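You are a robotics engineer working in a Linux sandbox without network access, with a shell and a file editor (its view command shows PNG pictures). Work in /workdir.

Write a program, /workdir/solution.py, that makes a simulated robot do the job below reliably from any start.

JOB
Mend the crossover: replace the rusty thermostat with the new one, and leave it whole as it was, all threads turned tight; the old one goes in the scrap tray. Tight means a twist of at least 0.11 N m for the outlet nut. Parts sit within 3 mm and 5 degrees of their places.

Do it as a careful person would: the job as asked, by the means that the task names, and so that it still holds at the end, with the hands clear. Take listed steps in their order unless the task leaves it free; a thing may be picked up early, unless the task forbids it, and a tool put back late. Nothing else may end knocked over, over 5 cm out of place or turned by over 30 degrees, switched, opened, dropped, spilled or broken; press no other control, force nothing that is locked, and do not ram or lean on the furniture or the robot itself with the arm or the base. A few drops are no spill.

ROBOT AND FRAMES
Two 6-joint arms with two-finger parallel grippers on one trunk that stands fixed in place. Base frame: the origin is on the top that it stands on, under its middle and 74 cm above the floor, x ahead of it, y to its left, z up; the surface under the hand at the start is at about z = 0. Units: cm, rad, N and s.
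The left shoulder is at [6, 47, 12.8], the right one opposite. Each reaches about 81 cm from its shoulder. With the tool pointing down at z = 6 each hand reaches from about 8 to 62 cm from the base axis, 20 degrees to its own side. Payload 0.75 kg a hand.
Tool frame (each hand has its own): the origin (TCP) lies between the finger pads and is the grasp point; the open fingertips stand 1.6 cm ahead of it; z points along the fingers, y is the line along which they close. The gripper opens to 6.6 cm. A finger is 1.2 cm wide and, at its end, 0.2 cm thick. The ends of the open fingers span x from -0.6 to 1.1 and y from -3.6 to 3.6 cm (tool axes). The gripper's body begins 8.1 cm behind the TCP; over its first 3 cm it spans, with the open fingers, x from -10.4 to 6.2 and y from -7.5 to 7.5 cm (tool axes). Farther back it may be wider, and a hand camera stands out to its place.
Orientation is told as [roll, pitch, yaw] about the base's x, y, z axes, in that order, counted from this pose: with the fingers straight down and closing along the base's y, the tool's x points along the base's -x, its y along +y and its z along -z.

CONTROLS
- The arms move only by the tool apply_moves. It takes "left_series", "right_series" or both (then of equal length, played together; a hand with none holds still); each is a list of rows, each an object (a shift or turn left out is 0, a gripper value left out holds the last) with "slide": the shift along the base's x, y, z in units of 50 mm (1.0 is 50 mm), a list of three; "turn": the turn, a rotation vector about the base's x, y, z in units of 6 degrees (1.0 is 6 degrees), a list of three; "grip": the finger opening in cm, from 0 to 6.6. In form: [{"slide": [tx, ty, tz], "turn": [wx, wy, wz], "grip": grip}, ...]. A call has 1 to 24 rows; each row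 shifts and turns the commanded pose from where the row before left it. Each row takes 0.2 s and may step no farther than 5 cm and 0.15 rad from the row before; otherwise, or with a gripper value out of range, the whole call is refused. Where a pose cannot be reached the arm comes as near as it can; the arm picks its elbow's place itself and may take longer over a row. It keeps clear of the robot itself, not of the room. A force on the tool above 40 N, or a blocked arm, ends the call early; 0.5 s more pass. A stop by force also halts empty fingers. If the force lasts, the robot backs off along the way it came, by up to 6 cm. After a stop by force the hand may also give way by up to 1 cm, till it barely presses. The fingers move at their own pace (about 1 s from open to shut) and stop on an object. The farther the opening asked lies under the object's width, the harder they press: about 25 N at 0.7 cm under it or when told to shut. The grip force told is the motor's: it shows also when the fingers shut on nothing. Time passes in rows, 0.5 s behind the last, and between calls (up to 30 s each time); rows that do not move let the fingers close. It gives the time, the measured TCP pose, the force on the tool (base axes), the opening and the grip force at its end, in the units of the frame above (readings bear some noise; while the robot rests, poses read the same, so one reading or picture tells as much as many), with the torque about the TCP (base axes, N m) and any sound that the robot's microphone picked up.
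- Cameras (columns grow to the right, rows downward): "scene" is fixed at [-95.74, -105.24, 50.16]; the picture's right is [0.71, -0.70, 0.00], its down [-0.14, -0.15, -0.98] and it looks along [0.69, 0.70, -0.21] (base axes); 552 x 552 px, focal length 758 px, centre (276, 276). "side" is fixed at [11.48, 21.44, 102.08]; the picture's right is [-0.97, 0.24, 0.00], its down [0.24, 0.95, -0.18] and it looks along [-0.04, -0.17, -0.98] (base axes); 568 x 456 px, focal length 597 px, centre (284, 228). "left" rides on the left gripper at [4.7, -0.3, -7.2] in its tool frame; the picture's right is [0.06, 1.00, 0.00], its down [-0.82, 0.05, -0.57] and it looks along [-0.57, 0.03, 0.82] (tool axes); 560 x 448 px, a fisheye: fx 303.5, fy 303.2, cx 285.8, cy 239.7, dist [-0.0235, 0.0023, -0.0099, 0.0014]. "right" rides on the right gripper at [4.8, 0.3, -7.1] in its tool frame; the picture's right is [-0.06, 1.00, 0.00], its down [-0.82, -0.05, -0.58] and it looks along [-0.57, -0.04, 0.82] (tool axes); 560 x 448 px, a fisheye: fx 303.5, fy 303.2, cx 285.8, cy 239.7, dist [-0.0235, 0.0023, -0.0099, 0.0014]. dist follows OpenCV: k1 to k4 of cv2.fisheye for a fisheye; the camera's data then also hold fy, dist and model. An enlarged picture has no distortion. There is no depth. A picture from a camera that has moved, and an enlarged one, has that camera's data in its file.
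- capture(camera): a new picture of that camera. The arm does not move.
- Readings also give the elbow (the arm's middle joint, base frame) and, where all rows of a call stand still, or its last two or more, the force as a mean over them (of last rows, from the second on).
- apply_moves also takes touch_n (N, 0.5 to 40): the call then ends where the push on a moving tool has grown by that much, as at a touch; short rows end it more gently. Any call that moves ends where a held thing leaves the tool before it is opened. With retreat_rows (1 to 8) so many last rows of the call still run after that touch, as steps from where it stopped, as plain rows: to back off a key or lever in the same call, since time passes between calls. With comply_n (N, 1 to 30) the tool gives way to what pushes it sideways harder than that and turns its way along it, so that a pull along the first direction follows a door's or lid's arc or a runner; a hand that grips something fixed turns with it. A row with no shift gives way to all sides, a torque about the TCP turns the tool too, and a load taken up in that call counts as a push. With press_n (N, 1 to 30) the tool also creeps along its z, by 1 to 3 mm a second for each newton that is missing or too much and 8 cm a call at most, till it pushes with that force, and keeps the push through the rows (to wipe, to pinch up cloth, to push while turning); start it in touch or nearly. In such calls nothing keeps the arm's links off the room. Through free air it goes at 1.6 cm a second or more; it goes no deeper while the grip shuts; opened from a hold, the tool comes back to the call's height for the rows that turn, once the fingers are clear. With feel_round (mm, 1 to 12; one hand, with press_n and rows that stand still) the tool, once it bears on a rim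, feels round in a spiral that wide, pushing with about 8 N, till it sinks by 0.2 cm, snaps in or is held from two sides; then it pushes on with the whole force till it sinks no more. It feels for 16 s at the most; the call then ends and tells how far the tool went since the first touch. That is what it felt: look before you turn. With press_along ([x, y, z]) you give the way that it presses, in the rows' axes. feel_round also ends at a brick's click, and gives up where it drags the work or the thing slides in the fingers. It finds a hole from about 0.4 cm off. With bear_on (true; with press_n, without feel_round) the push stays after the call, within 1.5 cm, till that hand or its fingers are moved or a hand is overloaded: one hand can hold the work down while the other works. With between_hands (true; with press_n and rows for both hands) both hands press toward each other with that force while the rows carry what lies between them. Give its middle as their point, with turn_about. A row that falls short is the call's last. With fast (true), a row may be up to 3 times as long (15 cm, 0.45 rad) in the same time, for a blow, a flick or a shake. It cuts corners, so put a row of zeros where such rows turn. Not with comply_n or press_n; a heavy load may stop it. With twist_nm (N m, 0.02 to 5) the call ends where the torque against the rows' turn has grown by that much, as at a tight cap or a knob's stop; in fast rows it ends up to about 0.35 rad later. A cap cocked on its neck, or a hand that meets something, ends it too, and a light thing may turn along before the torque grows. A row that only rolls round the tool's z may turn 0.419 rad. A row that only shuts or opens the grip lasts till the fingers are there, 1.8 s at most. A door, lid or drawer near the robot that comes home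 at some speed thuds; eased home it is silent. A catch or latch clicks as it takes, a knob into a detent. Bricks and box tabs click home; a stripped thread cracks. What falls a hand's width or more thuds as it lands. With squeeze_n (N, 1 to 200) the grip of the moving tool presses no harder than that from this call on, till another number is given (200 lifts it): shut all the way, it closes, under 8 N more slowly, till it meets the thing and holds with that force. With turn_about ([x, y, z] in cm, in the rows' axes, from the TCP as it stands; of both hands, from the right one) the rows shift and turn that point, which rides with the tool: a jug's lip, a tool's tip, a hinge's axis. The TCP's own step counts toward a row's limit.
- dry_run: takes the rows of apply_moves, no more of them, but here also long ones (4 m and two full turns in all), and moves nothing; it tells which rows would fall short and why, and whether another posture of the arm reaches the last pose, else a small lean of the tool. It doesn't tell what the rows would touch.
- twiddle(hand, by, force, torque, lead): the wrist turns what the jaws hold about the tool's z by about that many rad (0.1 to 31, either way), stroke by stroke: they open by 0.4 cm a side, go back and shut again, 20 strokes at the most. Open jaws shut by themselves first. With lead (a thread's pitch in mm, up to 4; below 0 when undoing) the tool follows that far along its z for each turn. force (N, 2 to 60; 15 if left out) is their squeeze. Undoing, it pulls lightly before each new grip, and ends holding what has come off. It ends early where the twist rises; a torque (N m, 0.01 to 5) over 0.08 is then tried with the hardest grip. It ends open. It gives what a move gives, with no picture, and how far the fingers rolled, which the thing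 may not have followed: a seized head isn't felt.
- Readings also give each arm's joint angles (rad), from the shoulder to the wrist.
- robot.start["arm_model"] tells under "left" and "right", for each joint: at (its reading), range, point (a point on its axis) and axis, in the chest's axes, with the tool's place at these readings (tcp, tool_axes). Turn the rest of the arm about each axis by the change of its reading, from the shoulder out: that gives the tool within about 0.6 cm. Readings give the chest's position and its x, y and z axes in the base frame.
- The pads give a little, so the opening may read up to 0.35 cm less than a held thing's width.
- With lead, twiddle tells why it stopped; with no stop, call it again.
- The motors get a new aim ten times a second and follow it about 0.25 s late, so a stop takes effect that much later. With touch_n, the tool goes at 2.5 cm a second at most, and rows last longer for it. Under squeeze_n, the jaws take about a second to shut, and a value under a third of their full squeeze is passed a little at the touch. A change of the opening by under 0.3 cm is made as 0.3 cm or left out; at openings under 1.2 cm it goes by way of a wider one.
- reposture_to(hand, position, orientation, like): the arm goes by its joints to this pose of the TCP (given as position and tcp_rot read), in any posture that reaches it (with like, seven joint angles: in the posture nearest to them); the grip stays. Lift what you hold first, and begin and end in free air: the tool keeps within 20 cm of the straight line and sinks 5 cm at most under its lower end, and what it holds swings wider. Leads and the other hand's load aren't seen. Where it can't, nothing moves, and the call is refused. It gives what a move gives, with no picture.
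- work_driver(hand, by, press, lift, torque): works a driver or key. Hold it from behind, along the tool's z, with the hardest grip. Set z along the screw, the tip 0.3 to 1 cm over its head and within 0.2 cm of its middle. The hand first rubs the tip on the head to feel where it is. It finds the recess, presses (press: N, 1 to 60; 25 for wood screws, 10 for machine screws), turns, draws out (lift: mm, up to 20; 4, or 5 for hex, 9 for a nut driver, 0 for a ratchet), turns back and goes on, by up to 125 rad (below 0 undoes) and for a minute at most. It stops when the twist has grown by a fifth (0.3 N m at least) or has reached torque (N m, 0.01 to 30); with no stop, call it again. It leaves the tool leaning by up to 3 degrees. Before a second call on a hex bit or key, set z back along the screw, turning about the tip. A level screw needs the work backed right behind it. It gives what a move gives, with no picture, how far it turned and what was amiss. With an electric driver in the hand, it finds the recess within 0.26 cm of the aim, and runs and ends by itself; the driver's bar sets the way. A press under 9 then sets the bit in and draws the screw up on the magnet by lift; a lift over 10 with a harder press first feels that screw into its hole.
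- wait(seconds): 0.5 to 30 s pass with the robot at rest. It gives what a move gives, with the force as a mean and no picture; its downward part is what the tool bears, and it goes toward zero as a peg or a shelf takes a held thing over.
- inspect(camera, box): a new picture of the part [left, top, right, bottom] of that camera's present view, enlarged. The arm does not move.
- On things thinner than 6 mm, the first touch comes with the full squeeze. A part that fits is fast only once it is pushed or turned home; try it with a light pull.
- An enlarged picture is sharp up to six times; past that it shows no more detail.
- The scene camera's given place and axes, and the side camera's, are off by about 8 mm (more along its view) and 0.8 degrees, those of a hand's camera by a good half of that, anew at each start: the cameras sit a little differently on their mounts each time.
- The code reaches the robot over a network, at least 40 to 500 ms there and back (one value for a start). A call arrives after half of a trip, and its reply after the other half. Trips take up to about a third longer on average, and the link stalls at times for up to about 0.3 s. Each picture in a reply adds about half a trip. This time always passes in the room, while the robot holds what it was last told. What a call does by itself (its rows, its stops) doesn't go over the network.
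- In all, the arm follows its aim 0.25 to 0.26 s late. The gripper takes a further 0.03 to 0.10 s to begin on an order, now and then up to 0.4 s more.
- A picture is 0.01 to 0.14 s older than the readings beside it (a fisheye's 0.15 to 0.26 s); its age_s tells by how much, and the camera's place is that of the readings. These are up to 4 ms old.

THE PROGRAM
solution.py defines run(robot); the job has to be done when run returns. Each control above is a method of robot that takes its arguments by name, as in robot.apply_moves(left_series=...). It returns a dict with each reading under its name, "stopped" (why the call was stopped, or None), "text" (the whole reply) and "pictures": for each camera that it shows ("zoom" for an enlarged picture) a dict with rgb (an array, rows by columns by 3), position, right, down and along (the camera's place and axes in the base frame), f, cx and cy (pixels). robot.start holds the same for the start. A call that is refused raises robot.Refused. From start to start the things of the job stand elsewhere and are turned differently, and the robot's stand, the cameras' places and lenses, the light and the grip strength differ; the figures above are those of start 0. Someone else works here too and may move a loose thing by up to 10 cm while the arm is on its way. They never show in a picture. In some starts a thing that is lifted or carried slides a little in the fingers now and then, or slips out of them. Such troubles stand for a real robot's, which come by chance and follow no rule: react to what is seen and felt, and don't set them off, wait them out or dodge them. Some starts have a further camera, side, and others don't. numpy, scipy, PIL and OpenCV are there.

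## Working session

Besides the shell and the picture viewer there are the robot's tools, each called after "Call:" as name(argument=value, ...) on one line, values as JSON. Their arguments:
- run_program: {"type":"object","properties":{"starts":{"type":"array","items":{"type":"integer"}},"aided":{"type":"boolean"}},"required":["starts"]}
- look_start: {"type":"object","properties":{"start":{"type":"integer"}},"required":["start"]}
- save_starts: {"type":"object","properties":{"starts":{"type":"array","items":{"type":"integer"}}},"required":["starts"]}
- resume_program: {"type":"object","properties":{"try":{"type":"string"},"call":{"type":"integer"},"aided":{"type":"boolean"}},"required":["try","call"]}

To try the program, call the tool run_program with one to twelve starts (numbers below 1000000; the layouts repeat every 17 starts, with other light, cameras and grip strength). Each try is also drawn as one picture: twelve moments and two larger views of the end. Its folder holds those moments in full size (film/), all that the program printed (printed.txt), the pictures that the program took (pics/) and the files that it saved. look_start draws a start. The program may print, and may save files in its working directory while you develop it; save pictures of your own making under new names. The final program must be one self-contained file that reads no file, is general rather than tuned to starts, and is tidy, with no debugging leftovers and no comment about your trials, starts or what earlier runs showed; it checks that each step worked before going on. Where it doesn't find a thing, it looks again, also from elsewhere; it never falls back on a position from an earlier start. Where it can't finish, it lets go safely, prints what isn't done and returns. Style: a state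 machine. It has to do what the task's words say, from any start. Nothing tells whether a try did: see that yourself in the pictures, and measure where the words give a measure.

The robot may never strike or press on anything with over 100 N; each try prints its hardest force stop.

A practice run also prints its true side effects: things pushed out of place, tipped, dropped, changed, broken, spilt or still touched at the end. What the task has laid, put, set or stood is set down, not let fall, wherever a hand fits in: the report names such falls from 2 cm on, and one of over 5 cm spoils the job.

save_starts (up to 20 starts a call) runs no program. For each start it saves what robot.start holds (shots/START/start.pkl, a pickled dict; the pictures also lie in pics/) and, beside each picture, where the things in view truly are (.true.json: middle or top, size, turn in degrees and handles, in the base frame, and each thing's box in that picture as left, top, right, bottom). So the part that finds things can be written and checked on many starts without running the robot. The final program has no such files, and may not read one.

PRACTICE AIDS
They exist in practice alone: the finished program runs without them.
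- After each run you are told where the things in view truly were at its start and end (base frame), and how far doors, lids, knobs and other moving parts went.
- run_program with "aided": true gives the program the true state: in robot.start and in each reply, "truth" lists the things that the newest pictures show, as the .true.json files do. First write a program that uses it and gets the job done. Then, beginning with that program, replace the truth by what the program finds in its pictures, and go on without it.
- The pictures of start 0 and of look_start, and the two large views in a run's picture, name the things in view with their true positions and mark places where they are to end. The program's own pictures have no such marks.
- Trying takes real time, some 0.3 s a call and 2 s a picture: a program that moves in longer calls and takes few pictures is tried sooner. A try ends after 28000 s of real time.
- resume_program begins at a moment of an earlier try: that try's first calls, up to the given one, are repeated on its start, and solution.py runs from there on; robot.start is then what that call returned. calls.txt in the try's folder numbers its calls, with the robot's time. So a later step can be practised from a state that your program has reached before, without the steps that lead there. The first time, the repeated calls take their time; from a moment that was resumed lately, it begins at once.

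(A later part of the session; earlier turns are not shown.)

```bash
cd /workdir && cat src/a_geom.py src/b_parts.py
```

```text
import time
from collections import Counter
from dataclasses import dataclass
from functools import lru_cache

import cv2
import numpy as np
from scipy.spatial import ConvexHull
from scipy.spatial.transform import Rotation

X, Y, Z = np.eye(3)
DEG = np.pi / 180


# ---------------------------------------------------------------- poses (4 x 4, cm)

def unit(v):
    v = np.asarray(v, float)
    return v / np.maximum(np.linalg.norm(v, axis=-1, keepdims=True), 1e-12)


def norm(v):
    return float(np.linalg.norm(v))


def rot(vector):
    return Rotation.from_rotvec(np.array(vector, float)).as_matrix()


def rotvec(matrix):
    return Rotation.from_matrix(matrix[:3, :3]).as_rotvec()


def pose(p=(0, 0, 0), R=np.eye(3)):
    T = np.eye(4)
    T[:3, :3], T[:3, 3] = R, p
    return T


def inv(T):
    return pose(-T[:3, :3].T @ T[:3, 3], T[:3, :3].T)


def apply(T, points):
    return np.asarray(points, float) @ T[:3, :3].T + T[:3, 3]


def nudged(T, step):
    """T shifted by step[:3] and turned about its own origin by step[3:], in the outer frame's axes."""
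    return pose(T[:3, 3] + step[:3], rot(step[3:]) @ T[:3, :3])


def between(A, B):
    """The step that takes A to B."""
    return np.r_[B[:3, 3] - A[:3, 3], rotvec(B[:3, :3] @ A[:3, :3].T)]


def raised(T, dz):
    return pose(T[:3, 3] + dz * Z, T[:3, :3])


def spin(angle):
    return pose(R=rot(Z * angle))


def heading(T):
    return float(np.arctan2(T[1, 0], T[0, 0]))


def tilt(T):
    return float(np.arccos(np.clip(T[2, 2], -1, 1)))


def wrap(angle, period=2 * np.pi):
    return (angle + period / 2) % period - period / 2


# ---------------------------------------------------------------- shapes

def circle(r, z, x=0.0, y=0.0, n=32):
    a = np.arange(n) * 2 * np.pi / n
    r *= 1 + (np.pi / n) ** 2 / 3 * (n > 8)
    return np.c_[x + r * np.cos(a), y + r * np.sin(a), np.full(n, float(z))]


def lathe(profile, x=0.0, y=0.0, n=32):
    return np.vstack([circle(r, z, x, y, n) for r, z in profile])


def box(xs, ys, zs):
    return np.array([[x, y, z] for x in xs for y in ys for z in zs], float)


class Solid:
    """A convex piece of a part.

    Its outline, and with creases its sharp edges too, show as clearly as shown says (0 to 1).
    A hollow one doesn't hide what lies within it.
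    """

    def __init__(self, points, stuff, creases=False, shown=1.0, hollow=False):
        self.points, self.stuff, self.shown, self.hollow = np.asarray(points, float), stuff, shown, hollow
        hull = ConvexHull(self.points)
        self.planes = np.unique(hull.equations.round(5), axis=0)
        self.middle = (self.points.min(0) + self.points.max(0)) / 2
        self.radius = np.linalg.norm(self.points - self.middle, axis=1).max()
        face, k = np.nonzero(hull.neighbors > np.arange(len(hull.simplices))[:, None])
        n1, n2 = hull.equations[face, :3], hull.equations[hull.neighbors[face, k], :3]
        bend = (n1 * n2).sum(1)
        real = bend < 0.99999
        self.ends = np.c_[hull.simplices[face, (k + 1) % 3], hull.simplices[face, (k + 2) % 3]][real]
        self.n1, self.n2, self.sharp = n1[real], n2[real], (bend[real] < 0.8) & creases
        self.wired = {}

    def wires(self, step):
        """Points along all its edges."""
        if step not in self.wired:
            lines = [np.linspace(a, b, int(norm(a - b) / step) + 2)[1:-1] for a, b in self.points[self.ends]]
            self.wired[step] = np.vstack([self.points] + lines)
        return self.wired[step]

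    def core(self, step, share):
        """Points inside it: its edges, shrunk to that share of their size."""
        return self.middle + share * (self.wires(step) - self.middle)

    def edges(self, eye):
        """Ends of the edges seen from eye, the way outward from each, and whether it is an outline."""
        to_eye = eye - self.points[self.ends[:, 0]]
        front1, front2 = (self.n1 * to_eye).sum(1) > 0, (self.n2 * to_eye).sum(1) > 0
        outline = front1 != front2
        keep = outline | (self.sharp & front1)
        ends = self.ends[keep]
        return ends, self.points[ends[:, 0]] - self.points.mean(0), outline[keep]

    def hides(self, eye, points, margin=-0.02):
        rays = points - eye
        hidden = np.zeros(len(points), bool)
        near = np.linalg.norm(np.cross(unit(rays), self.middle - eye), axis=1) < self.radius + max(margin, 0)
        if near.any():
            rate = rays[near] @ self.planes[:, :3].T
            rate[np.abs(rate) < 1e-9] = 1e-9
            t = (margin - self.planes[:, 3] - self.planes[:, :3] @ eye) / rate
            enters, leaves = np.where(rate < 0, t, 0).max(1).clip(0), np.where(rate > 0, t, 2).min(1)
            hidden[near] = (enters < np.minimum(leaves, 1)) & ~(self.hollow & (leaves > 1))
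        return hidden


class Rim:
    """A closed line on a part's surface, such as the mouth of a hole; it is seen from the side that it faces."""
    shown = 1.0

    def __init__(self, points, stuff=None, facing=Z):
        self.points, self.stuff, self.facing = np.asarray(points, float), stuff, np.asarray(facing, float)

    def edges(self, eye):
        i = np.arange(len(self.points))
        i = i[unit(eye - self.points) @ self.facing > 0.15]
        return np.c_[i, (i + 1) % len(self.points)], self.points.mean(0) - self.points[i], np.ones(len(i), bool)


def solids(shape):
    return [piece for piece in shape if isinstance(piece, Solid)]


def corners(shape):
    return np.vstack([solid.points for solid in solids(shape)])


def scattered(points, count):
    """So many of the points, as far from each other as can be."""
    chosen, gap = [], np.linalg.norm(points - points.mean(0), axis=1) + 1e3
    for _ in range(count):
        chosen.append(points[gap.argmax()])
        gap = np.minimum(gap, np.linalg.norm(points - chosen[-1], axis=1))
    return np.array(chosen)


def within(outline, points):
    """How far the points lie inside a convex outline, as seen from above."""
    return -(points[..., :2] @ outline.equations[:, :2].T + outline.equations[:, 2]).max(-1)


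def rests(shape):
    """The ways, in its own frame, that can point down when a part lies still; its foot comes first."""
    hull = ConvexHull(corners(shape))
    middle = np.average([solid.middle for solid in solids(shape)], 0, [ConvexHull(solid.points).volume for solid in solids(shape)])
    ways, heights = hull.equations[:, :3], -hull.equations @ np.r_[middle, 1]
    found = [-Z]
    for k in np.argsort(heights):
        if heights[k] < heights[ways @ ways[k] > np.cos(14 * DEG)].min() + 0.02 and max(found @ ways[k]) < np.cos(40 * DEG):
            leaning = unit(ways[k] + 0.2 * np.cross(ways[k], unit(box((-1, 0, 1), (-1, 0, 1), (-1, 1)))))
            if ((hull.points - middle) @ leaning.T).max(0).min() > heights[k] - 0.02:
                found.append(ways[k])
    return found


def laid(shape, T, down):
    """The part tipped from the pose T till that way points down, and laid on the bench at the origin."""
    R = Rotation.align_vectors(-Z, T[:3, :3] @ down)[0].as_matrix() @ T[:3, :3]
    return pose(-Z * (corners(shape) @ R[2]).min(), R)


# ---------------------------------------------------------------- the parts
# The work frame lies on the bench under the bore: x runs through the studs, y the way the spout leans.

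STUD_X, STUD_Z, FACE_Z, SEAT_Z = 5.6, 9.23, 7.0, 8.3
HERE = np.eye(4)


def flange(bottom, top):
    return np.vstack([lathe([(r, bottom), (r, top - 0.08), (r - 0.08, top)], x, 0, n)
                      for r, x, n in ((3.49, 0, 48), (1.19, STUD_X, 24), (1.19, -STUD_X, 24))])


def crossover_shape():
    def bolt(x, y, z):
        return Solid(lathe([(0.48, z), (0.48, z + 0.25), (0.39, z + 0.32)], x, y, 16), "metal")

    shape = [Solid(box((-16, 16), (-5, 6.97), (0, 1.0)), "wood"),
             Solid(lathe([(2.72, 1), (2.72, 5.79)]), "metal"), Solid(flange(5.8, FACE_Z), "metal", hollow=True),
             Rim(circle(2.75, FACE_Z + 0.01))]
    for side in (-1, 1):
        foot = [lathe([(1.39, 1), (1.39, 2.06)], side * x, y, 24) for x in (11.46, 13.38) for y in (-1.2, 3.98)]
        section = circle(1.55, 0, n=24)[:, [2, 0, 1]]
        shape += [Solid(np.vstack(foot), "metal"),
                  Solid(lathe([(2.09, 2), (2.09, 4.5), (1.5, 5.35)], side * 12.41, 1.4), "metal"),
                  Solid(np.vstack([section + [0, 0.12, 3.74], section + [side * 12.41, 1.4, 3.91]]), "metal", shown=0),
                  Solid(lathe([(0.375, FACE_Z), (0.375, 9.03), (0.28, STUD_Z)], side * STUD_X, 0, 16), "black"),
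                  bolt(side * 6.91, -3.86, 1.02), bolt(side * 6.91, 5.82, 1.02),
                  bolt(side * 12.42, -1.52, 2.06), bolt(side * 12.42, 4.47, 2.06)]
    return shape


SPOUT = pose((0, 0.04, 3.085), rot(-X * 0.619))
CROSSOVER = crossover_shape()
OUTLET = [Solid(flange(0, 1.28), "black"),
          Solid(lathe([(2.45, 1.2), (2.45, 3.19), (2.28, 3.7), (1.9, 4.25)]), "black"),
          Solid(apply(SPOUT, lathe([(1.64, 0), (1.64, 5.66)])), "black"),
          Solid(apply(SPOUT, lathe([(1.71, 5.13), (1.71, 5.33)])), "black"),
          Rim(circle(0.49, 1.28, STUD_X, n=16)), Rim(circle(0.49, 1.28, -STUD_X, n=16))]
NUT = [Solid(lathe([(0.845, 0), (0.845, 0.13)]), "brass"),
       Solid(lathe([(0.765, 0.08), (0.765, 1.1)], n=6), "brass", creases=True),
       Rim(circle(0.395, 1.1), "brass"), Rim(circle(0.395, 0), "brass", -Z)]
RING = [Solid(lathe([(2.66, 0), (2.66, 1.0)], n=40), "red"), Rim(circle(2.13, 1.0), "red"), Rim(circle(2.13, 0), "red", -Z)]
TRAY = [Solid(np.vstack([lathe([(1.2, 0), (1.2, 3.4)], x, y, 16) for x in (-6.3, 6.3) for y in (-5.3, 5.3)]), "red", hollow=True)]
TRAY_WALLS = [Solid(box(xs, ys, (0, top)), "red") for xs, ys, top in (
    ((-7.5, 7.5), (-6.5, 6.5), 0.4), ((-7.5, 7.5), (-6.5, -6), 3.4), ((-7.5, 7.5), (6, 6.5), 3.4),
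    ((-7.5, -7), (-6.5, 6.5), 3.4), ((7, 7.5), (-6.5, 6.5), 3.4))]
HOLDER = [Solid(box((-4, 4), (-4, 4), (0, 3.2)), "wood", creases=True)]
LEAFLET = [Solid(np.vstack([box((-21, 21), (-9.65, -9.4), [0]), box((-21, 21), (-3.75, -3.5), [10])]), "paper"),
           Solid(np.vstack([box((-21.1, 21.1), (-4.3, 8.4), [9.3]), box((-21.1, 21.1), [6], [26.5])]), "paper", shown=0),
           Solid(np.vstack([box((-20.8, 20.8), (-9.3, 9.65), [0]), box((-20.8, 20.8), (-3.5, 8.4), [10])]), "paper", shown=0)]
WHOLE = CROSSOVER + [Solid(solid.points + FACE_Z * Z, solid.stuff) for solid in solids(OUTLET)]


def thermostat_shape(stuff, relief):
    bridge = np.vstack([box((-x, x), (-0.6, 0.6), [z]) for x, z in ((1.5, 3.1), (1.3, 4.4), (0.8, 4.8))])
    return [Solid(lathe([(2.7, 2.5), (2.7, 2.65)], n=40), stuff), Solid(bridge, stuff, creases=True, shown=relief),
            Solid(lathe([(1.8, 2.65), (1.7, 3.1)]), stuff, creases=True, shown=relief),
            Solid(lathe([(0.75, 0), (1.4, 0.3), (1.4, 0.5)]), None),
            Solid(lathe([(1.42, 0.45), (1.42, 2.5)], n=16), stuff, shown=0)]


RUSTY, SHINY = thermostat_shape("rust", 0.3), thermostat_shape("metal", 1.0)


def finger_shape(side):
    def section(z, grown=0.0):
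        up = (TIP_Z - z) / 5.225
        return box((TIP_X - 0.5 - 1.87 * up - grown, TIP_X + 0.5 + 1.01 * up + grown),
                   side * np.array([0.527 * up - 0.008 - grown, 0.165 + 2.396 * up + grown]), [z])

    return [Solid(np.vstack([section(TIP_Z), section(-2.6)]), "black"),
            Solid(np.vstack([section(-2.4, 0.05), section(-4.6, 0.6), section(-4.6, 0.6) - 3.5 * Z]), "black", shown=0)]


TIP_X, TIP_Z = 0.35, 1.6
FINGERS = {side: finger_shape(side) for side in (-1, 1)}
HAND_BODY = np.vstack([box(np.linspace(-2.5, 2.5, 4), np.linspace(-7.5, 7.5, 10), (-8.1, -11)),
                       box((3, 4.7, 6.3), (-1.6, 0, 1.6), (-6.4, -8.2, -10)),
                       box(np.linspace(-10.6, -4, 5), (-2.2, 0, 2.2), (-9.5, -12.2, -15)),
                       lathe([(4.5, z) for z in (-13, -17, -21)], n=12)])
MAST = [Solid(lathe([(5, 0), (5, 4.05)]), "metal", creases=True), Solid(lathe([(3.4, 4), (3.4, 10)]), "black", shown=0),
        Solid(np.vstack([circle(1.65, 10, -0.2), circle(1.65, 50, -12.3)]), "black")]
TRUNK = [Solid(np.vstack([circle(2.2, 10, 0.4), circle(2.2, 50, -12)]), "black")] + [
    Solid(points + [6, y, 0], "black") for y in (-47, 47)
    for points in (box((-21, 10.5), (-10.5, 10.5), (0, 1)), box((-20, 0), (-5.5, 5.5), (0, 7)), lathe([(7, 0), (9.5, 12), (9.5, 16)]))]
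```

```bash
cd /workdir && cat src/c_vision.py src/d_arm.py
```

```text
# ---------------------------------------------------------------- pictures

def ramp(value, zero, one):
    return np.clip((value - zero) / (one - zero), 0, 1)


class View:
    """One picture from a hand's fisheye camera: its lens, and how much each pixel looks like each kind of stuff."""

    def __init__(self, picture, neutral):
        self.rgb = np.asarray(picture["rgb"], np.float32)
        self.size = np.array(self.rgb.shape[1::-1])
        self.focal, self.dist = np.array([picture["f"], picture["fy"]], float), picture["dist"]
        self.centre = np.array([picture["cx"], picture["cy"]]) - 0.5
        self.sharp = cv2.GaussianBlur(self.rgb, (0, 0), 0.8)
        self.stuff = self.classify(cv2.GaussianBlur(self.rgb, (0, 0), 1.0), self.cast(neutral))

    def cast(self, neutral):
        """The colour cast, from points in the camera's frame at which it sees something without colour."""
        pixels = self.project(neutral)
        columns, rows = pixels[self.holds(pixels)].round().astype(int).T
        colours = np.log(cv2.blur(self.rgb, (5, 5))[rows, columns] + 8)
        return np.median(colours - colours.mean(1, keepdims=True), 0).astype(np.float32)

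    @staticmethod
    def classify(rgb, cast):
        r, g, b = (np.log(rgb + 8) - cast).transpose(2, 0, 1)
        bright = rgb.max(2)
        grey = ramp(np.abs(b - r), 0.3, 0.16)
        return {None: np.zeros_like(r),
                "bench": ramp(b - r, 0.15, 0.32),
                "wood": ramp(r - b, 0.08, 0.26) * ramp(g - b, 0.75, 0.55) * ramp(r - g, 0.5, 0.35),
                "brass": ramp(g - b, 0.35, 0.7) * ramp(r - g, 0.62, 0.47),
                "red": ramp(r - g, 0.3, 0.55) * ramp((r - g) - (g - b), 0.1, 0.3),
                "rust": ramp(r - g, 0.24, 0.34) * ramp((r - g) - (g - b), 0.0, 0.1) * ramp((r - g) - (g - b), 0.48, 0.32),
                "black": ramp(bright, 135, 85) * ramp(np.abs(r - b), 0.45, 0.28),
                "metal": ramp(bright, 60, 110) * grey,
                "paper": ramp(bright, 80, 120) * ramp(b - r, 0.3, 0.15) * ramp(r - b, 0.45, 0.3)}

    def bent(self, angle):
        return 1 + sum(k * angle ** (2 * i + 2) for i, k in enumerate(self.dist))

    def project(self, points):
        """Pixels of points given in the camera's frame."""
        aside = np.linalg.norm(points[:, :2], axis=1) + 1e-9
        angle = np.arctan2(aside, points[:, 2])
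        return points[:, :2] * (angle * self.bent(np.minimum(angle, 1.1)) / aside)[:, None] * self.focal + self.centre

    def holds(self, pixels):
        inside = ((pixels > 5) & (pixels < self.size - 6)).all(1)
        return inside & (np.linalg.norm((pixels - self.centre) / self.focal, axis=1) < 0.99)

    @lru_cache(maxsize=24)
    def layers(self, stuff, scale):
        """Colour and likeness to the stuff, blurred over scale pixels."""
        stack = np.dstack([self.sharp, self.stuff[stuff]]).astype(np.float32)
        return cv2.GaussianBlur(stack, (0, 0), 0.7 * scale) if scale > 1 else stack

    def read(self, stuff, scale, pixels):
        pixels = pixels.astype(np.float32)
        return cv2.remap(self.layers(stuff, scale), pixels[..., 0], pixels[..., 1], cv2.INTER_LINEAR,
                         borderMode=cv2.BORDER_REPLICATE)


# ---------------------------------------------------------------- fitting shapes to pictures

def hidden(blockers, points):
    """Which points of the camera's frame lie behind blockers: (shape, pose in that frame, margin)."""
    covered = np.zeros(len(points), bool)
    for shape, T, margin in blockers:
        back = inv(T)
        local = apply(back, points)
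        for solid in solids(shape):
            covered |= solid.hides(back[:3, 3], local, margin)
    return covered


class Marks:
    """Points along the edges that a picture should show, with their normals and how they move with the unknowns."""

    def __init__(self, sight, x, count):
        self.view = view = sight.view
        T = sight.place(x)
        runs, stuffs = [], []
        for shape, at in sight.parts:
            eye = inv(T @ at)[:3, 3]
            for solid in shape:
                if solid.shown:
                    ends, outward, outline = solid.edges(eye)
                    runs.append(np.c_[apply(at, solid.points[ends[:, 0]]), apply(at, solid.points[ends[:, 1]]),
                                      outward @ at[:3, :3].T, np.full(len(ends), solid.shown)])
                    stuffs += [solid.stuff if edge else None for edge in outline]
        runs = np.vstack(runs)
        length = view.focal[0] * np.linalg.norm(unit(apply(T, runs[:, :3])) - unit(apply(T, runs[:, 3:6])), axis=1)
        total = np.cumsum(length)
        along = np.arange(1.0, total[-1], max(2.0, total[-1] / (3 * count)))
        i = np.searchsorted(total, along)
        tangent = runs[i, 3:6] - runs[i, :3]
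        points = runs[i, 3:6] - tangent * ((total[i] - along) / length[i])[:, None]
        seen = apply(T, points)
        keep = np.nonzero(view.holds(view.project(seen)) & (seen[:, 2] > 1))[0]
        own = [(shape, T @ at, -0.02) for shape, at in sight.parts]
        keep = keep[~hidden(own + list(sight.blockers), seen[keep])]
        self.length = len(keep) * total[-1] / max(len(along), 1)
        if len(keep) > count:
            keep = keep[np.linspace(0, len(keep) - 1, count).astype(int)]
        i, points, tangent = i[keep], points[keep], tangent[keep]
        self.weight = runs[i, 9]
        self.pixels = view.project(seen[keep])
        self.tangent = unit(view.project(apply(T, points + 0.01 * unit(tangent))) - self.pixels)
        self.normal = self.tangent[:, ::-1] * [-1, 1]
        outward = view.project(apply(T, points + 0.01 * unit(runs[i, 6:9]))) - self.pixels
        self.normal *= np.where((self.normal * outward).sum(1) < 0, -1, 1)[:, None]
        self.motion = np.stack([view.project(apply(sight.place(x + 1e-3 * e), points)) - self.pixels
                                for e in np.eye(len(x))], 2) / 1e-3
        self.across = np.einsum("nd,ndk->nk", self.normal, self.motion)
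        names = [stuffs[k] for k in i]
        self.groups = {name: np.array([n == name for n in names]) for name in dict.fromkeys(names)}

    def likeness(self, steps, scale):
        """For each trial step of the unknowns, summed over the marks: how well the picture bears them out."""
        total = np.zeros(len(steps))
        for stuff, group in self.groups.items():
            at = self.pixels[group] + np.einsum("ndk,mk->mnd", self.motion[group], steps, optimize=True)
            out = self.normal[group] * (scale + 0.5)
            change = self.view.read(stuff, scale, at - out) - self.view.read(stuff, scale, at + out)
            contrast = np.abs(change[..., :3]).sum(2)
            total += (contrast / (contrast + 60) + change[..., 3]) @ self.weight[group]
        return total

    def edges(self, reach):
        """How far along its normal each mark finds its edge, and how clear that edge is (0 to 1)."""
        offsets = np.arange(-reach - 2, reach + 2.1, 0.5)
        found, clear = np.zeros((2, len(self.pixels)))
        for stuff, group in self.groups.items():
            line = self.pixels[group, None] + self.normal[group, None] * offsets[:, None]
            profile = sum(self.view.read(stuff, 1, line + aside * self.tangent[group, None]) for aside in (-1.5, 0, 1.5)) / 3
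            slope = np.linalg.norm(profile[:, 4:, :3] - profile[:, :-4, :3], axis=2) / 2
            before, here, after = slope[:, 1:-3], slope[:, 2:-2], slope[:, 3:-1]
            leaves = np.clip(0.3 + profile[:, :-8, 3] - profile[:, 8:, 3], 0.1, 1)
            worth = (here > before) * (here >= after) * np.sqrt(np.maximum(here - 2.5, 0)) * leaves
            worth = worth * np.exp(-2 * (offsets[4:-4] / reach) ** 2)
            best = np.arange(len(worth)), worth.argmax(1)
            curve = np.minimum(before[best] - 2 * here[best] + after[best], -1e-6)
            found[group] = offsets[4:-4][best[1]] + np.clip(0.25 * (before[best] - after[best]) / curve, -0.5, 0.5)
            clear[group] = (worth[best] > 0) * ramp(here[best], 2.5, 8)
        return found, clear


class Sight:
    """Parts, each (shape, pose), riding on a frame that place(x) sets before the camera of a view."""

    def __init__(self, view, parts, place, blockers=()):
        self.view, self.parts, self.place, self.blockers = view, parts, place, blockers


class Fit:
    """Finds the unknowns x, each expected to be about 0 +- 1, for which the sights match their pictures."""

    def __init__(self, sights, unknowns, seed=0):
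        self.sights, self.x = sights, np.zeros(unknowns)
        self.random = np.random.default_rng(seed)
        self.spread, self.match, self.likeness, self.length = np.eye(unknowns), 0.0, 0.0, 0.0

    def worth(self):
        return self.match + 0.5 * self.likeness

    def evidence(self):
        return self.length ** 0.5 * (self.worth() - 0.7)

    def found(self, least):
        """Whether the part is there, with at least that share of its edges."""
        return self.match > least and self.worth() > least + 0.33 and self.length > 50

    def marks(self, count):
        every = [Marks(sight, self.x, max(count // len(self.sights), 40)) for sight in self.sights]
        return [marks for marks in every if len(marks.pixels)]

    def seek(self, trials=500):
        """A random search that narrows down on ever sharper pictures."""
        root = 1.3 * np.eye(len(self.x))
        for _ in range(8):
            every = self.marks(160)
            if not every:
                break
            across = np.vstack([marks.across for marks in every])
            blur = np.sqrt(((across @ root) ** 2).sum(1).mean())
            if blur < 1.5:
                break
            scale = int(2 ** np.clip(np.round(np.log2(blur / 4)), 0, 3))
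            steps = self.random.standard_normal((trials, len(self.x))) @ root.T
            steps[0] = 0
            worth = sum(marks.likeness(steps, scale) for marks in every) / sum(marks.weight.sum() for marks in every)
            elite = steps[np.argsort(0.004 * ((self.x + steps) ** 2).sum(1) - worth)[:trials // 25]]
            self.x = self.x + elite[0]
            scatter = elite - elite.mean(0)
            root = np.linalg.cholesky(0.7 * scatter.T @ scatter / len(elite) + 0.06 * root @ root.T)
        return self

    def polish(self, reaches=(6, 4, 2.5, 2), count=500):
        """Robust least squares on the distances to the nearest edges."""
        for reach in reaches:
            every = self.marks(count)
            if not every:
                return self
            across = np.vstack([marks.across for marks in every])
            found, clear = np.hstack([marks.edges(reach) for marks in every])
            step = np.zeros(len(self.x))
            for tolerance in np.maximum(reach * np.array([0.5, 0.35, 0.25, 0.25]), 0.7):
                weight = clear / (1 + ((found - across @ step) / tolerance) ** 2) ** 2
                sureness = across.T @ (across * weight[:, None]) + np.eye(len(step))
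                step = np.linalg.solve(sureness, across.T @ (weight * found) - self.x)
            self.x = self.x + step
        self.spread = np.linalg.inv(sureness)
        weights = np.concatenate([marks.weight for marks in every])
        self.match = float(np.average(clear * ramp(np.abs(found - across @ step), 1.6, 0.8), weights=weights))
        self.likeness = float(sum(marks.likeness(step[None], 2)[0] for marks in every) / weights.sum())
        self.length = sum(marks.length for marks in every)
        return self


class Shot:
    """A view with its camera's pose in the work frame, and the fingers that stand before it."""

    def __init__(self, view, camera, fingers):
        self.view, self.camera, self.fingers = view, camera, fingers

    def blockers(self, parts):
        return self.fingers + [(shape, inv(self.camera) @ at, -0.05) for shape, at in parts]

    def pixels(self, points):
        return self.view.project(apply(inv(self.camera), points))

    def distance(self, points):
        """How far off the points are, counted the farther the fewer of them it shows."""
        seen = apply(inv(self.camera), points)
        shown = self.view.holds(self.view.project(seen)) & ~hidden(self.fingers, seen)
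        return norm(seen.mean(0)) / (shown.mean() + 0.01)

    def bare(self, parts):
        """A mask of the picture that leaves out the fingers and these parts."""
        view = self.view
        mask = view.holds(np.indices(view.size).T.reshape(-1, 2)).reshape(view.size[::-1]).astype(np.uint8)
        for shape, T, _ in self.blockers(parts):
            for solid in solids(shape):
                points = apply(T, solid.wires(1.0))
                points = points[unit(points)[:, 2] > 0.2]
                if len(points):
                    cv2.fillConvexPoly(mask, cv2.convexHull(view.project(points).round().astype(np.int32)), 0)
        return cv2.erode(mask, np.ones((5, 5))).astype(np.float32)


def measure(shape, guess, slack, shots, others=(), seeds=2):
    """Fits a part near a guess of its pose, which is off by about slack. The fit's pose tells where it is.

    The cameras of all shots but the first may be aimed a little otherwise than is thought.
    """
    middle, unknowns = pose(corners(shape).mean(0)), 4 + 2 * len(shots)

    def place(x):
        return nudged(guess @ middle, np.multiply(slack, x[:6])) @ inv(middle)

    def before(k):
        back = inv(shots[k].camera)
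        return lambda x: (pose(R=rot(0.008 * np.r_[x[4 + 2 * k:6 + 2 * k], 0])) @ back if k else back) @ place(x)

    sights = [Sight(shot.view, [(shape, HERE)], before(k), shot.blockers(others)) for k, shot in enumerate(shots)]
    fits = [Fit(sights, unknowns).polish()] + [Fit(sights, unknowns, seed).seek().polish() for seed in range(seeds)]
    best = max(fits, key=Fit.worth)
    best.pose = place(best.x)
    return best


# ---------------------------------------------------------------- searching the bench

class Chart:
    """What some shots show over a square of the bench, leaving out the parts that are known already."""

    def __init__(self, shots, known, middle, half, step):
        self.shots, self.masks, self.step = shots, [shot.bare(known) for shot in shots], step
        ticks = np.arange(-half, half + step / 2, step)
        self.grid = np.stack(np.meshgrid(ticks + middle[0], ticks + middle[1], 0, indexing="ij"), -1)[:, :, 0]
        self.levels = {}

    def level(self, stuff, z):
        """How much the points at height z look like the stuff, and in how many shots they show."""
        if (stuff, z) not in self.levels:
            total = 0
            for shot, mask in zip(self.shots, self.masks):
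                pixels = shot.pixels(self.grid.reshape(-1, 3) + z * Z).reshape(len(self.grid), -1, 2).astype(np.float32)
                total += cv2.remap(np.dstack([mask * shot.view.stuff[stuff], mask]), pixels, None, cv2.INTER_LINEAR)
            self.levels[stuff, z] = total[..., 0] / (total[..., 1] + 0.2), total[..., 1]
< truncated lines 295-395 >
...res"][name])
        self.mount, self.mount_fits = self.told_mount, []

    def note(self, reply):
        q = np.array(reply[self.name + "_joint angles"])[JOINTS]
        moved = np.abs(q - getattr(self, "q", q))
        for j in np.nonzero(moved > 0.0011)[0]:
            self.errors[18 + j] = self.doubt[18 + j] = self.doubt[:, 18 + j] = 0
            self.doubt[18 + j, 18 + j] = 5e-4 ** 2
            self.doubt[6 + j, 6 + j] += 0.002 ** 2 * moved[j]
        self.q = q
        self.width, self.squeeze = reply[self.name + "_grip_width"], reply[self.name + "_grasp_force"]
        self.torque = reply[self.name + "_ft_torque"][2]
        return reply

    # ---- kinematics

    def chain(self, q):
        """The tool's pose in the base frame and its Jacobian."""
        T, axes, pivots = np.eye(4), np.empty((6, 3)), np.empty((6, 3))
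        for j, R in enumerate(rot(self.axes * (q - self.zero)[:, None])):
            axes[j], pivots[j] = T[:3, :3] @ self.axes[j], apply(T, self.pivots[j])
            T = T @ pose(self.pivots[j] - R @ self.pivots[j], R)
        T = T @ self.flange
        return T, np.r_[np.cross(axes, T[:3, 3] - pivots).T, axes.T]

    def true(self, q):
        """The tool's true pose in the work frame at these readings, its Jacobian, and the joints' loads."""
        T, J = self.chain(q)
        load = -(J[2] + np.cross(J[3:].T, T[:3, :3] @ [-1, 0, -11])[:, 2]) / 40
        T, J = self.chain(q + self.errors[6:12] + self.errors[12:18] * load + self.errors[18:])
        base = self.base
        return base @ T, np.r_[base[:3, :3] @ J[:3], base[:3, :3] @ J[3:]], load

    @property
    def base(self):
        """The base frame in the work frame."""
        return nudged(HERE, self.errors[:6]) @ inv(self.work)

    @property
    def pose(self):
        return self.true(self.q)[0]

    def levers(self, point):
        """How a point that rides on the tool moves with each joint."""
        T, J, _ = self.true(self.q)
        return J[:3] + np.cross(J[3:].T, T[:3, :3] @ point).T

    def station(self, x, y, z, yaw, pitch):
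        """A pose given for the left hand in the base frame."""
        return self.base @ hand_at((x, self.side * y, z), self.side * yaw * DEG, pitch * DEG)

    def allows(self, q):
        return bool(((q > self.limits[:, 0] + [0.05, 0.05, 0.3, 0.05, 0.05, 0.03]) & (q < self.limits[:, 1] - 0.03)).all())

    def solve(self, target, q=None):
        """The readings at which the tool is truly at target, or None."""
        if q is None:
            aim = inv(self.base) @ target
            swing = -self.side * np.arctan2(aim[1, 3] - self.pivots[0, 1], aim[0, 3] - self.pivots[0, 0])
            q = np.array([swing, 0, 1.5, 0, 1.6, wrap(swing + self.side * heading(aim[:3, :3] @ DOWN))])
        for _ in range(40):
            T, J, _ = self.true(q)
            miss = between(T, target)
            if norm(miss * [1, 1, 1, 20, 20, 20]) < 2e-3:
                return q if self.allows(q) else None
            step = np.linalg.solve(J.T @ J + 1e-6 * np.eye(6), J.T @ miss)
            q = q + step * min(1, 0.4 / np.abs(step).max())
        return None

    # ---- moving

    def band(self, q):
        """How far each joint's aim leads its reading while that falls (first row) or rises (second row)."""
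        reach = norm((self.chain(q)[0][:3, 3] - self.pivots[0])[:2])
        return DEG * np.array([[-0.28, -0.049 * reach, -1.0, -0.16, -0.29, -0.3],
                               [0.15, 0.8 - 0.018 * reach, 0.03, 0.2, 0.2, 0.25]])

    def anchor(self):
        """Gives the arm a known command: the pose at which it stands. Steps counted from there drift in time."""
        aim = self.q + self.band(self.q).mean(0)
        T = self.chain(aim)[0]
        self.note(self.robot.reposture_to(hand=self.name, position=T[:3, 3].tolist(), like=np.insert(aim, 2, 0).tolist(),
                                          orientation=Rotation.from_matrix(T[:3, :3] @ DOWN).as_euler("xyz").tolist()))
        self.aim, self.anchored, self.rows = aim, True, 0

    def send(self, aims, grip=None, **options):
        """Plays joint aims, one for each row."""
        poses = [self.chain(q)[0] for q in [self.aim] + aims]
        steps = [between(a, b) for a, b in zip(poses, poses[1:])]
        rows = [{"slide": (s[:3] / 5).round(5).tolist(), "turn": (s[3:] / (6 * DEG)).round(5).tolist()} for s in steps]
        if grip is not None:
            rows[0]["grip"] = float(grip)
        for first in range(0, len(rows), 24):
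            reply = self.note(self.robot.apply_moves(**{self.name + "_series": rows[first:first + 24]}, **options))
            behind = np.abs(aims[:first + 24][-1] - self.q - self.band(self.q).mean(0)).max()
            if reply["stopped"] or "out of reach" in reply["text"] or behind > 5 * DEG:
                self.aim, self.anchored = self.q, False
                self.mishaps.append(self.true(aims[-1])[0])
                raise Trouble(reply["stopped"] or "the %s arm fell short" % self.name)
        self.aim, self.rows = aims[-1], self.rows + len(rows)

    def follow(self, path, pace=1.0, **options):
        """Takes the joints through the readings in path. Each gets its slack taken up first, and is eased at the end."""
        if self.rows > 40:
            self.anchor()
        aims, here, way = [self.aim], self.q, np.zeros(6)

        def aim_at(q, way):
            low, high = self.band(q)
            aim = q + low + (high - low) * (way + 1) / 2
            turn, step = np.abs(aim - aims[-1]), between(self.chain(aims[-1])[0], self.chain(aim)[0])
            rows = max(norm(step[:3]) / (2.6 * pace), turn[:3].max() / 0.075, norm(step[3:]) / 0.14, 1)
            aims.extend(np.linspace(aims[-1], aim, int(np.ceil(rows)) + 1)[1:])

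        for q in path:
            moves = np.abs(q - here) > 0.0012
            new_way = np.where(moves, np.sign(q - here), way)
            if (new_way != way)[1:3].any():
                aim_at(here, new_way)
            here, way = np.where(moves, q, here), new_way
            aim_at(here, way)
        aim_at(here, way)
        aim_at(here, 0)
        self.send(aims[1:], **options)

    def shift(self, joints, axes, point, goal, **options):
        """Takes a point that rides on the tool to goal along these axes, by these joints alone."""
        lever, turn = self.levers(point), np.zeros(6)
        turn[joints] = np.linalg.lstsq(lever[np.ix_(axes, joints)], (goal - apply(self.pose, point))[axes], rcond=0.05)[0]
        low, high = self.band(self.q)
        start = np.where(np.abs(turn) > 0.0012, self.q + np.where(turn > 0, high, low), self.aim)
        end = np.where(np.abs(turn) > 0.0012, self.q + turn + (low + high) / 2, self.aim)
        rows = int(np.ceil(norm(lever @ turn) / 0.15)) + 1
        self.send(list(np.linspace(start, start + turn, rows)) + [start + turn] * 2 + [end], **options)

    def align(self, point, goal, tolerance=0.05):
        """Brings a point on the tool to where it would sink right onto goal. The wrist does it, whose steps are the finest."""
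        way = self.levers(point)[:, 1]
        goal = goal + way * (apply(self.pose, point) - goal)[2] / way[2]
        miss, urge = 0 * Z, 0
        for attempt in range(8):
            before, miss = miss, (goal - apply(self.pose, point)) * [1, 1, 0]
            if norm(miss) < tolerance + 0.008 * attempt:
                break
            urge = urge + 0.6 if norm(miss - before) < 0.4 * norm(miss) else 0
            self.shift([3 if abs(np.sin(self.q[4])) > 0.5 else 0, 4], [0, 1], point, goal + urge * miss)

    def sink(self, depth, **options):
        """A short way down, or up, with the shoulder alone, which leaves the hand's aim as it is."""
        self.shift([1], [2], TIP[:3, 3], tip_of(self.pose) - depth * Z, **options)

    def touch_down(self, steps):
        """Sinks in so many short steps at the most, till the hand, or what it holds, bears on something."""
        for _ in range(steps):
            height = tip_of(self.pose)[2]
            self.sink(0.45)
            if height - tip_of(self.pose)[2] < 0.22:
                break

    def bear_down(self, depth):
        """Sinks onto something that lies about so deep. A jolt at the touch may stop it; it then stays there."""
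        try:
            self.sink(depth)
            self.touch_down(2)
        except Trouble:
            self.rest()
            self.anchor()

    def wiggle(self, radius, depth):
        """Circles with the wrist, widening and narrowing again, while the shoulder bears down as for so much depth."""
        lever, middle = self.levers(TIP[:3, 3]), self.aim.copy()
        middle[1] = self.q[1] + self.band(self.q)[1, 1] - depth / lever[2, 1]
        aims = np.tile(middle, (24, 1))
        k = np.arange(24)
        loop = radius * np.interp(k, [0, 4, 15, 22], [0.3, 1, 1, 0]) * [np.cos(k * 0.8), np.sin(k * 0.8)]
        aims[:, 3:5] += np.linalg.solve(lever[:2, 3:5], loop).T
        self.send(list(aims))

    def ease(self, **options):
        """Stops pushing: every joint's aim goes to the middle of its slack."""
        self.send([self.q + self.band(self.q).mean(0)], **options)

    def roll(self, angle, step=0.4, **options):
        """Turns the hand about its own axis, to the left as seen from above."""
        turn = np.eye(6)[5] * self.side * angle
        self.send(list(np.linspace(self.aim, self.aim + turn, int(np.ceil(abs(angle) / step)) + 1)[1:]), **options)

    def twist(self, angle):
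        """A small, exact roll."""
        self.follow([self.q + np.eye(6)[5] * self.side * angle])

    def move(self, *targets, pace=1.0, **options):
        """Straight lines through the targets."""
        path, q, here = [], self.q, self.pose
        for target in targets:
            step = between(here, target)
            count = int(np.ceil(max(norm(step[:3]) / (2.3 * pace), norm(step[3:]) / 0.125, 1e-6)))
            for k in range(1, count + 1):
                q = self.solve(nudged(here, step * k / count), q)
                if q is None:
                    raise Trouble("a pose is out of the %s arm's reach" % self.name)
                path.append(q)
            here = target
        self.follow(path, pace, **options)

    def settle(self, target):
        """A short, slow move that ends with the fingertips right at their place."""
        self.move(target, pace=0.4)
        stuck = 0.0
        for _ in range(3):
            above = (tip_of(self.pose) - tip_of(target))[2]
            if abs(above) > 0.17:
                self.sink(above + stuck * np.sign(above))
                stuck = 0.15 if (tip_of(self.pose) - tip_of(target))[2] / above > 0.6 else 0.0
        self.align(TIP[:3, 3], tip_of(target), 0.09)

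    def column(self, q, height):
        """The readings on the way straight up from q, till the tips are at that height; failing that, the arm swings up."""
        path = [q]
        rise = height - tip_of(self.true(q)[0])[2]
        count = int(np.ceil(rise / 2.3)) if rise > 0.3 else 0
        for _ in range(count):
            T, J, _ = self.true(path[-1])
            q = self.solve(raised(T, rise / count), path[-1])
            straight = q is not None and np.abs(q - path[-1]).max() < 0.3
            path.append(q if straight else path[-1] + np.eye(6)[1] * rise / count / J[2, 1])
        return path

    def grip(self, width, force=200):
        if self.shut or abs(width - self.width) > 0.25:
            self.shut |= width == 0
            self.send([self.aim], grip=width, squeeze_n=force)
            self.shut = width == 0

    def rest(self):
        self.note(self.robot.wait(seconds=0.5))

    # ---- seeing

    def look(self):
        """A picture from the hand's camera, once the arm has come to rest."""
        for _ in range(4):
            time.sleep(0.3)
            picture = self.robot.capture(camera=self.name)["pictures"][self.name]
            if norm((told_pose(picture) - self.chain(self.q)[0] @ self.told_mount)[:3, 3]) < 0.16:
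                break
            self.rest()
        return View(picture, np.vstack([apply(T, shape[0].core(0.5, 0.7)) for shape, T, _ in self.blockers()]))

    def blockers(self):
        return [(shape, inv(self.mount) @ at, 0.06) for shape, at in fingers(self.width)]

    def shot(self, view):
        return Shot(view, self.pose @ self.mount, self.blockers())

    def find_mount(self, view):
        """Where the camera sits, from the way it sees the hand's own fingers. Returns whether that is settled."""
        scale = np.array([0.45, 0.45, 0.9, 0.005, 0.005, 0.005])
        sight = Sight(view, fingers(self.width), lambda x: inv(self.told_mount @ nudged(HERE, scale * x)))
        for _ in range(8):
            fit = Fit([sight], 6, len(self.mount_fits)).seek().polish()
            self.mount_fits.append((fit.match, inv(sight.place(fit.x))))
        match, self.mount = max(self.mount_fits, key=lambda fit: fit[0])
        return match > (0.92 if len(self.mount_fits) < 30 else 0.75)

    def orient(self, view, others):
        """Looks for the crossover, with its outlet on, anywhere on the bench, and takes it as the work frame."""
        if not self.find_mount(view):
            return
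        shot = self.shot(view)
        for guesses in Chart([shot], [], (20, 0), 40, 1).places(WHOLE, [spin(k * 10 * DEG) for k in range(36)], 3):
            guesses = guesses[:12] + [T @ pose(2 * Y) @ spin(np.pi) for T in guesses[:12]]
            fit = max((measure(WHOLE, T, [1.5, 1.5, 1, 0.05, 0.05, 0.08], [shot], seeds=1) for T in guesses), key=Fit.worth)
            if fit.match > 0.68 and fit.length > 700:
                self.work = pose(fit.pose[:3, 3] * [1, 1, 0]) @ spin(heading(fit.pose))
                self.oriented = self.locate(view, [(WHOLE, HERE)], others)
                if self.oriented:
                    return
                self.work = HERE

    def locate(self, view, parts, others):
        """Fits the crossover and what sits on it to a view. Returns whether it was seen."""
        T, J, load = self.true(self.q)
        shift = np.eye(6)
        shift[:3, 3:] = np.cross(np.eye(3), T[:3, 3] - self.errors[:3]).T
        H = np.c_[shift, J, J * load, J]
        expected = H @ self.doubt @ H.T
        root = np.linalg.cholesky(expected + np.diag(np.repeat([0.15, 0.008], 3) ** 2))
        sight = Sight(view, parts, lambda x: inv(nudged(T, root @ x) @ self.mount), self.shot(view).blockers(others))
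        for seed in range(3):
            fit = Fit([sight], 6, seed).seek().polish()
            if fit.match > 0.62 or fit.length < 300:
                break
        if fit.match <= 0.62 or fit.length < 300:
            return False
        noise = root @ fit.spread @ root.T + np.diag(np.repeat([0.01, 0.0008], 3) ** 2)
        gain = self.doubt @ H.T @ np.linalg.inv(expected + noise)
        self.errors = self.errors + gain @ (root @ fit.x)
        self.doubt = self.doubt - gain @ H @ self.doubt
        return True
```

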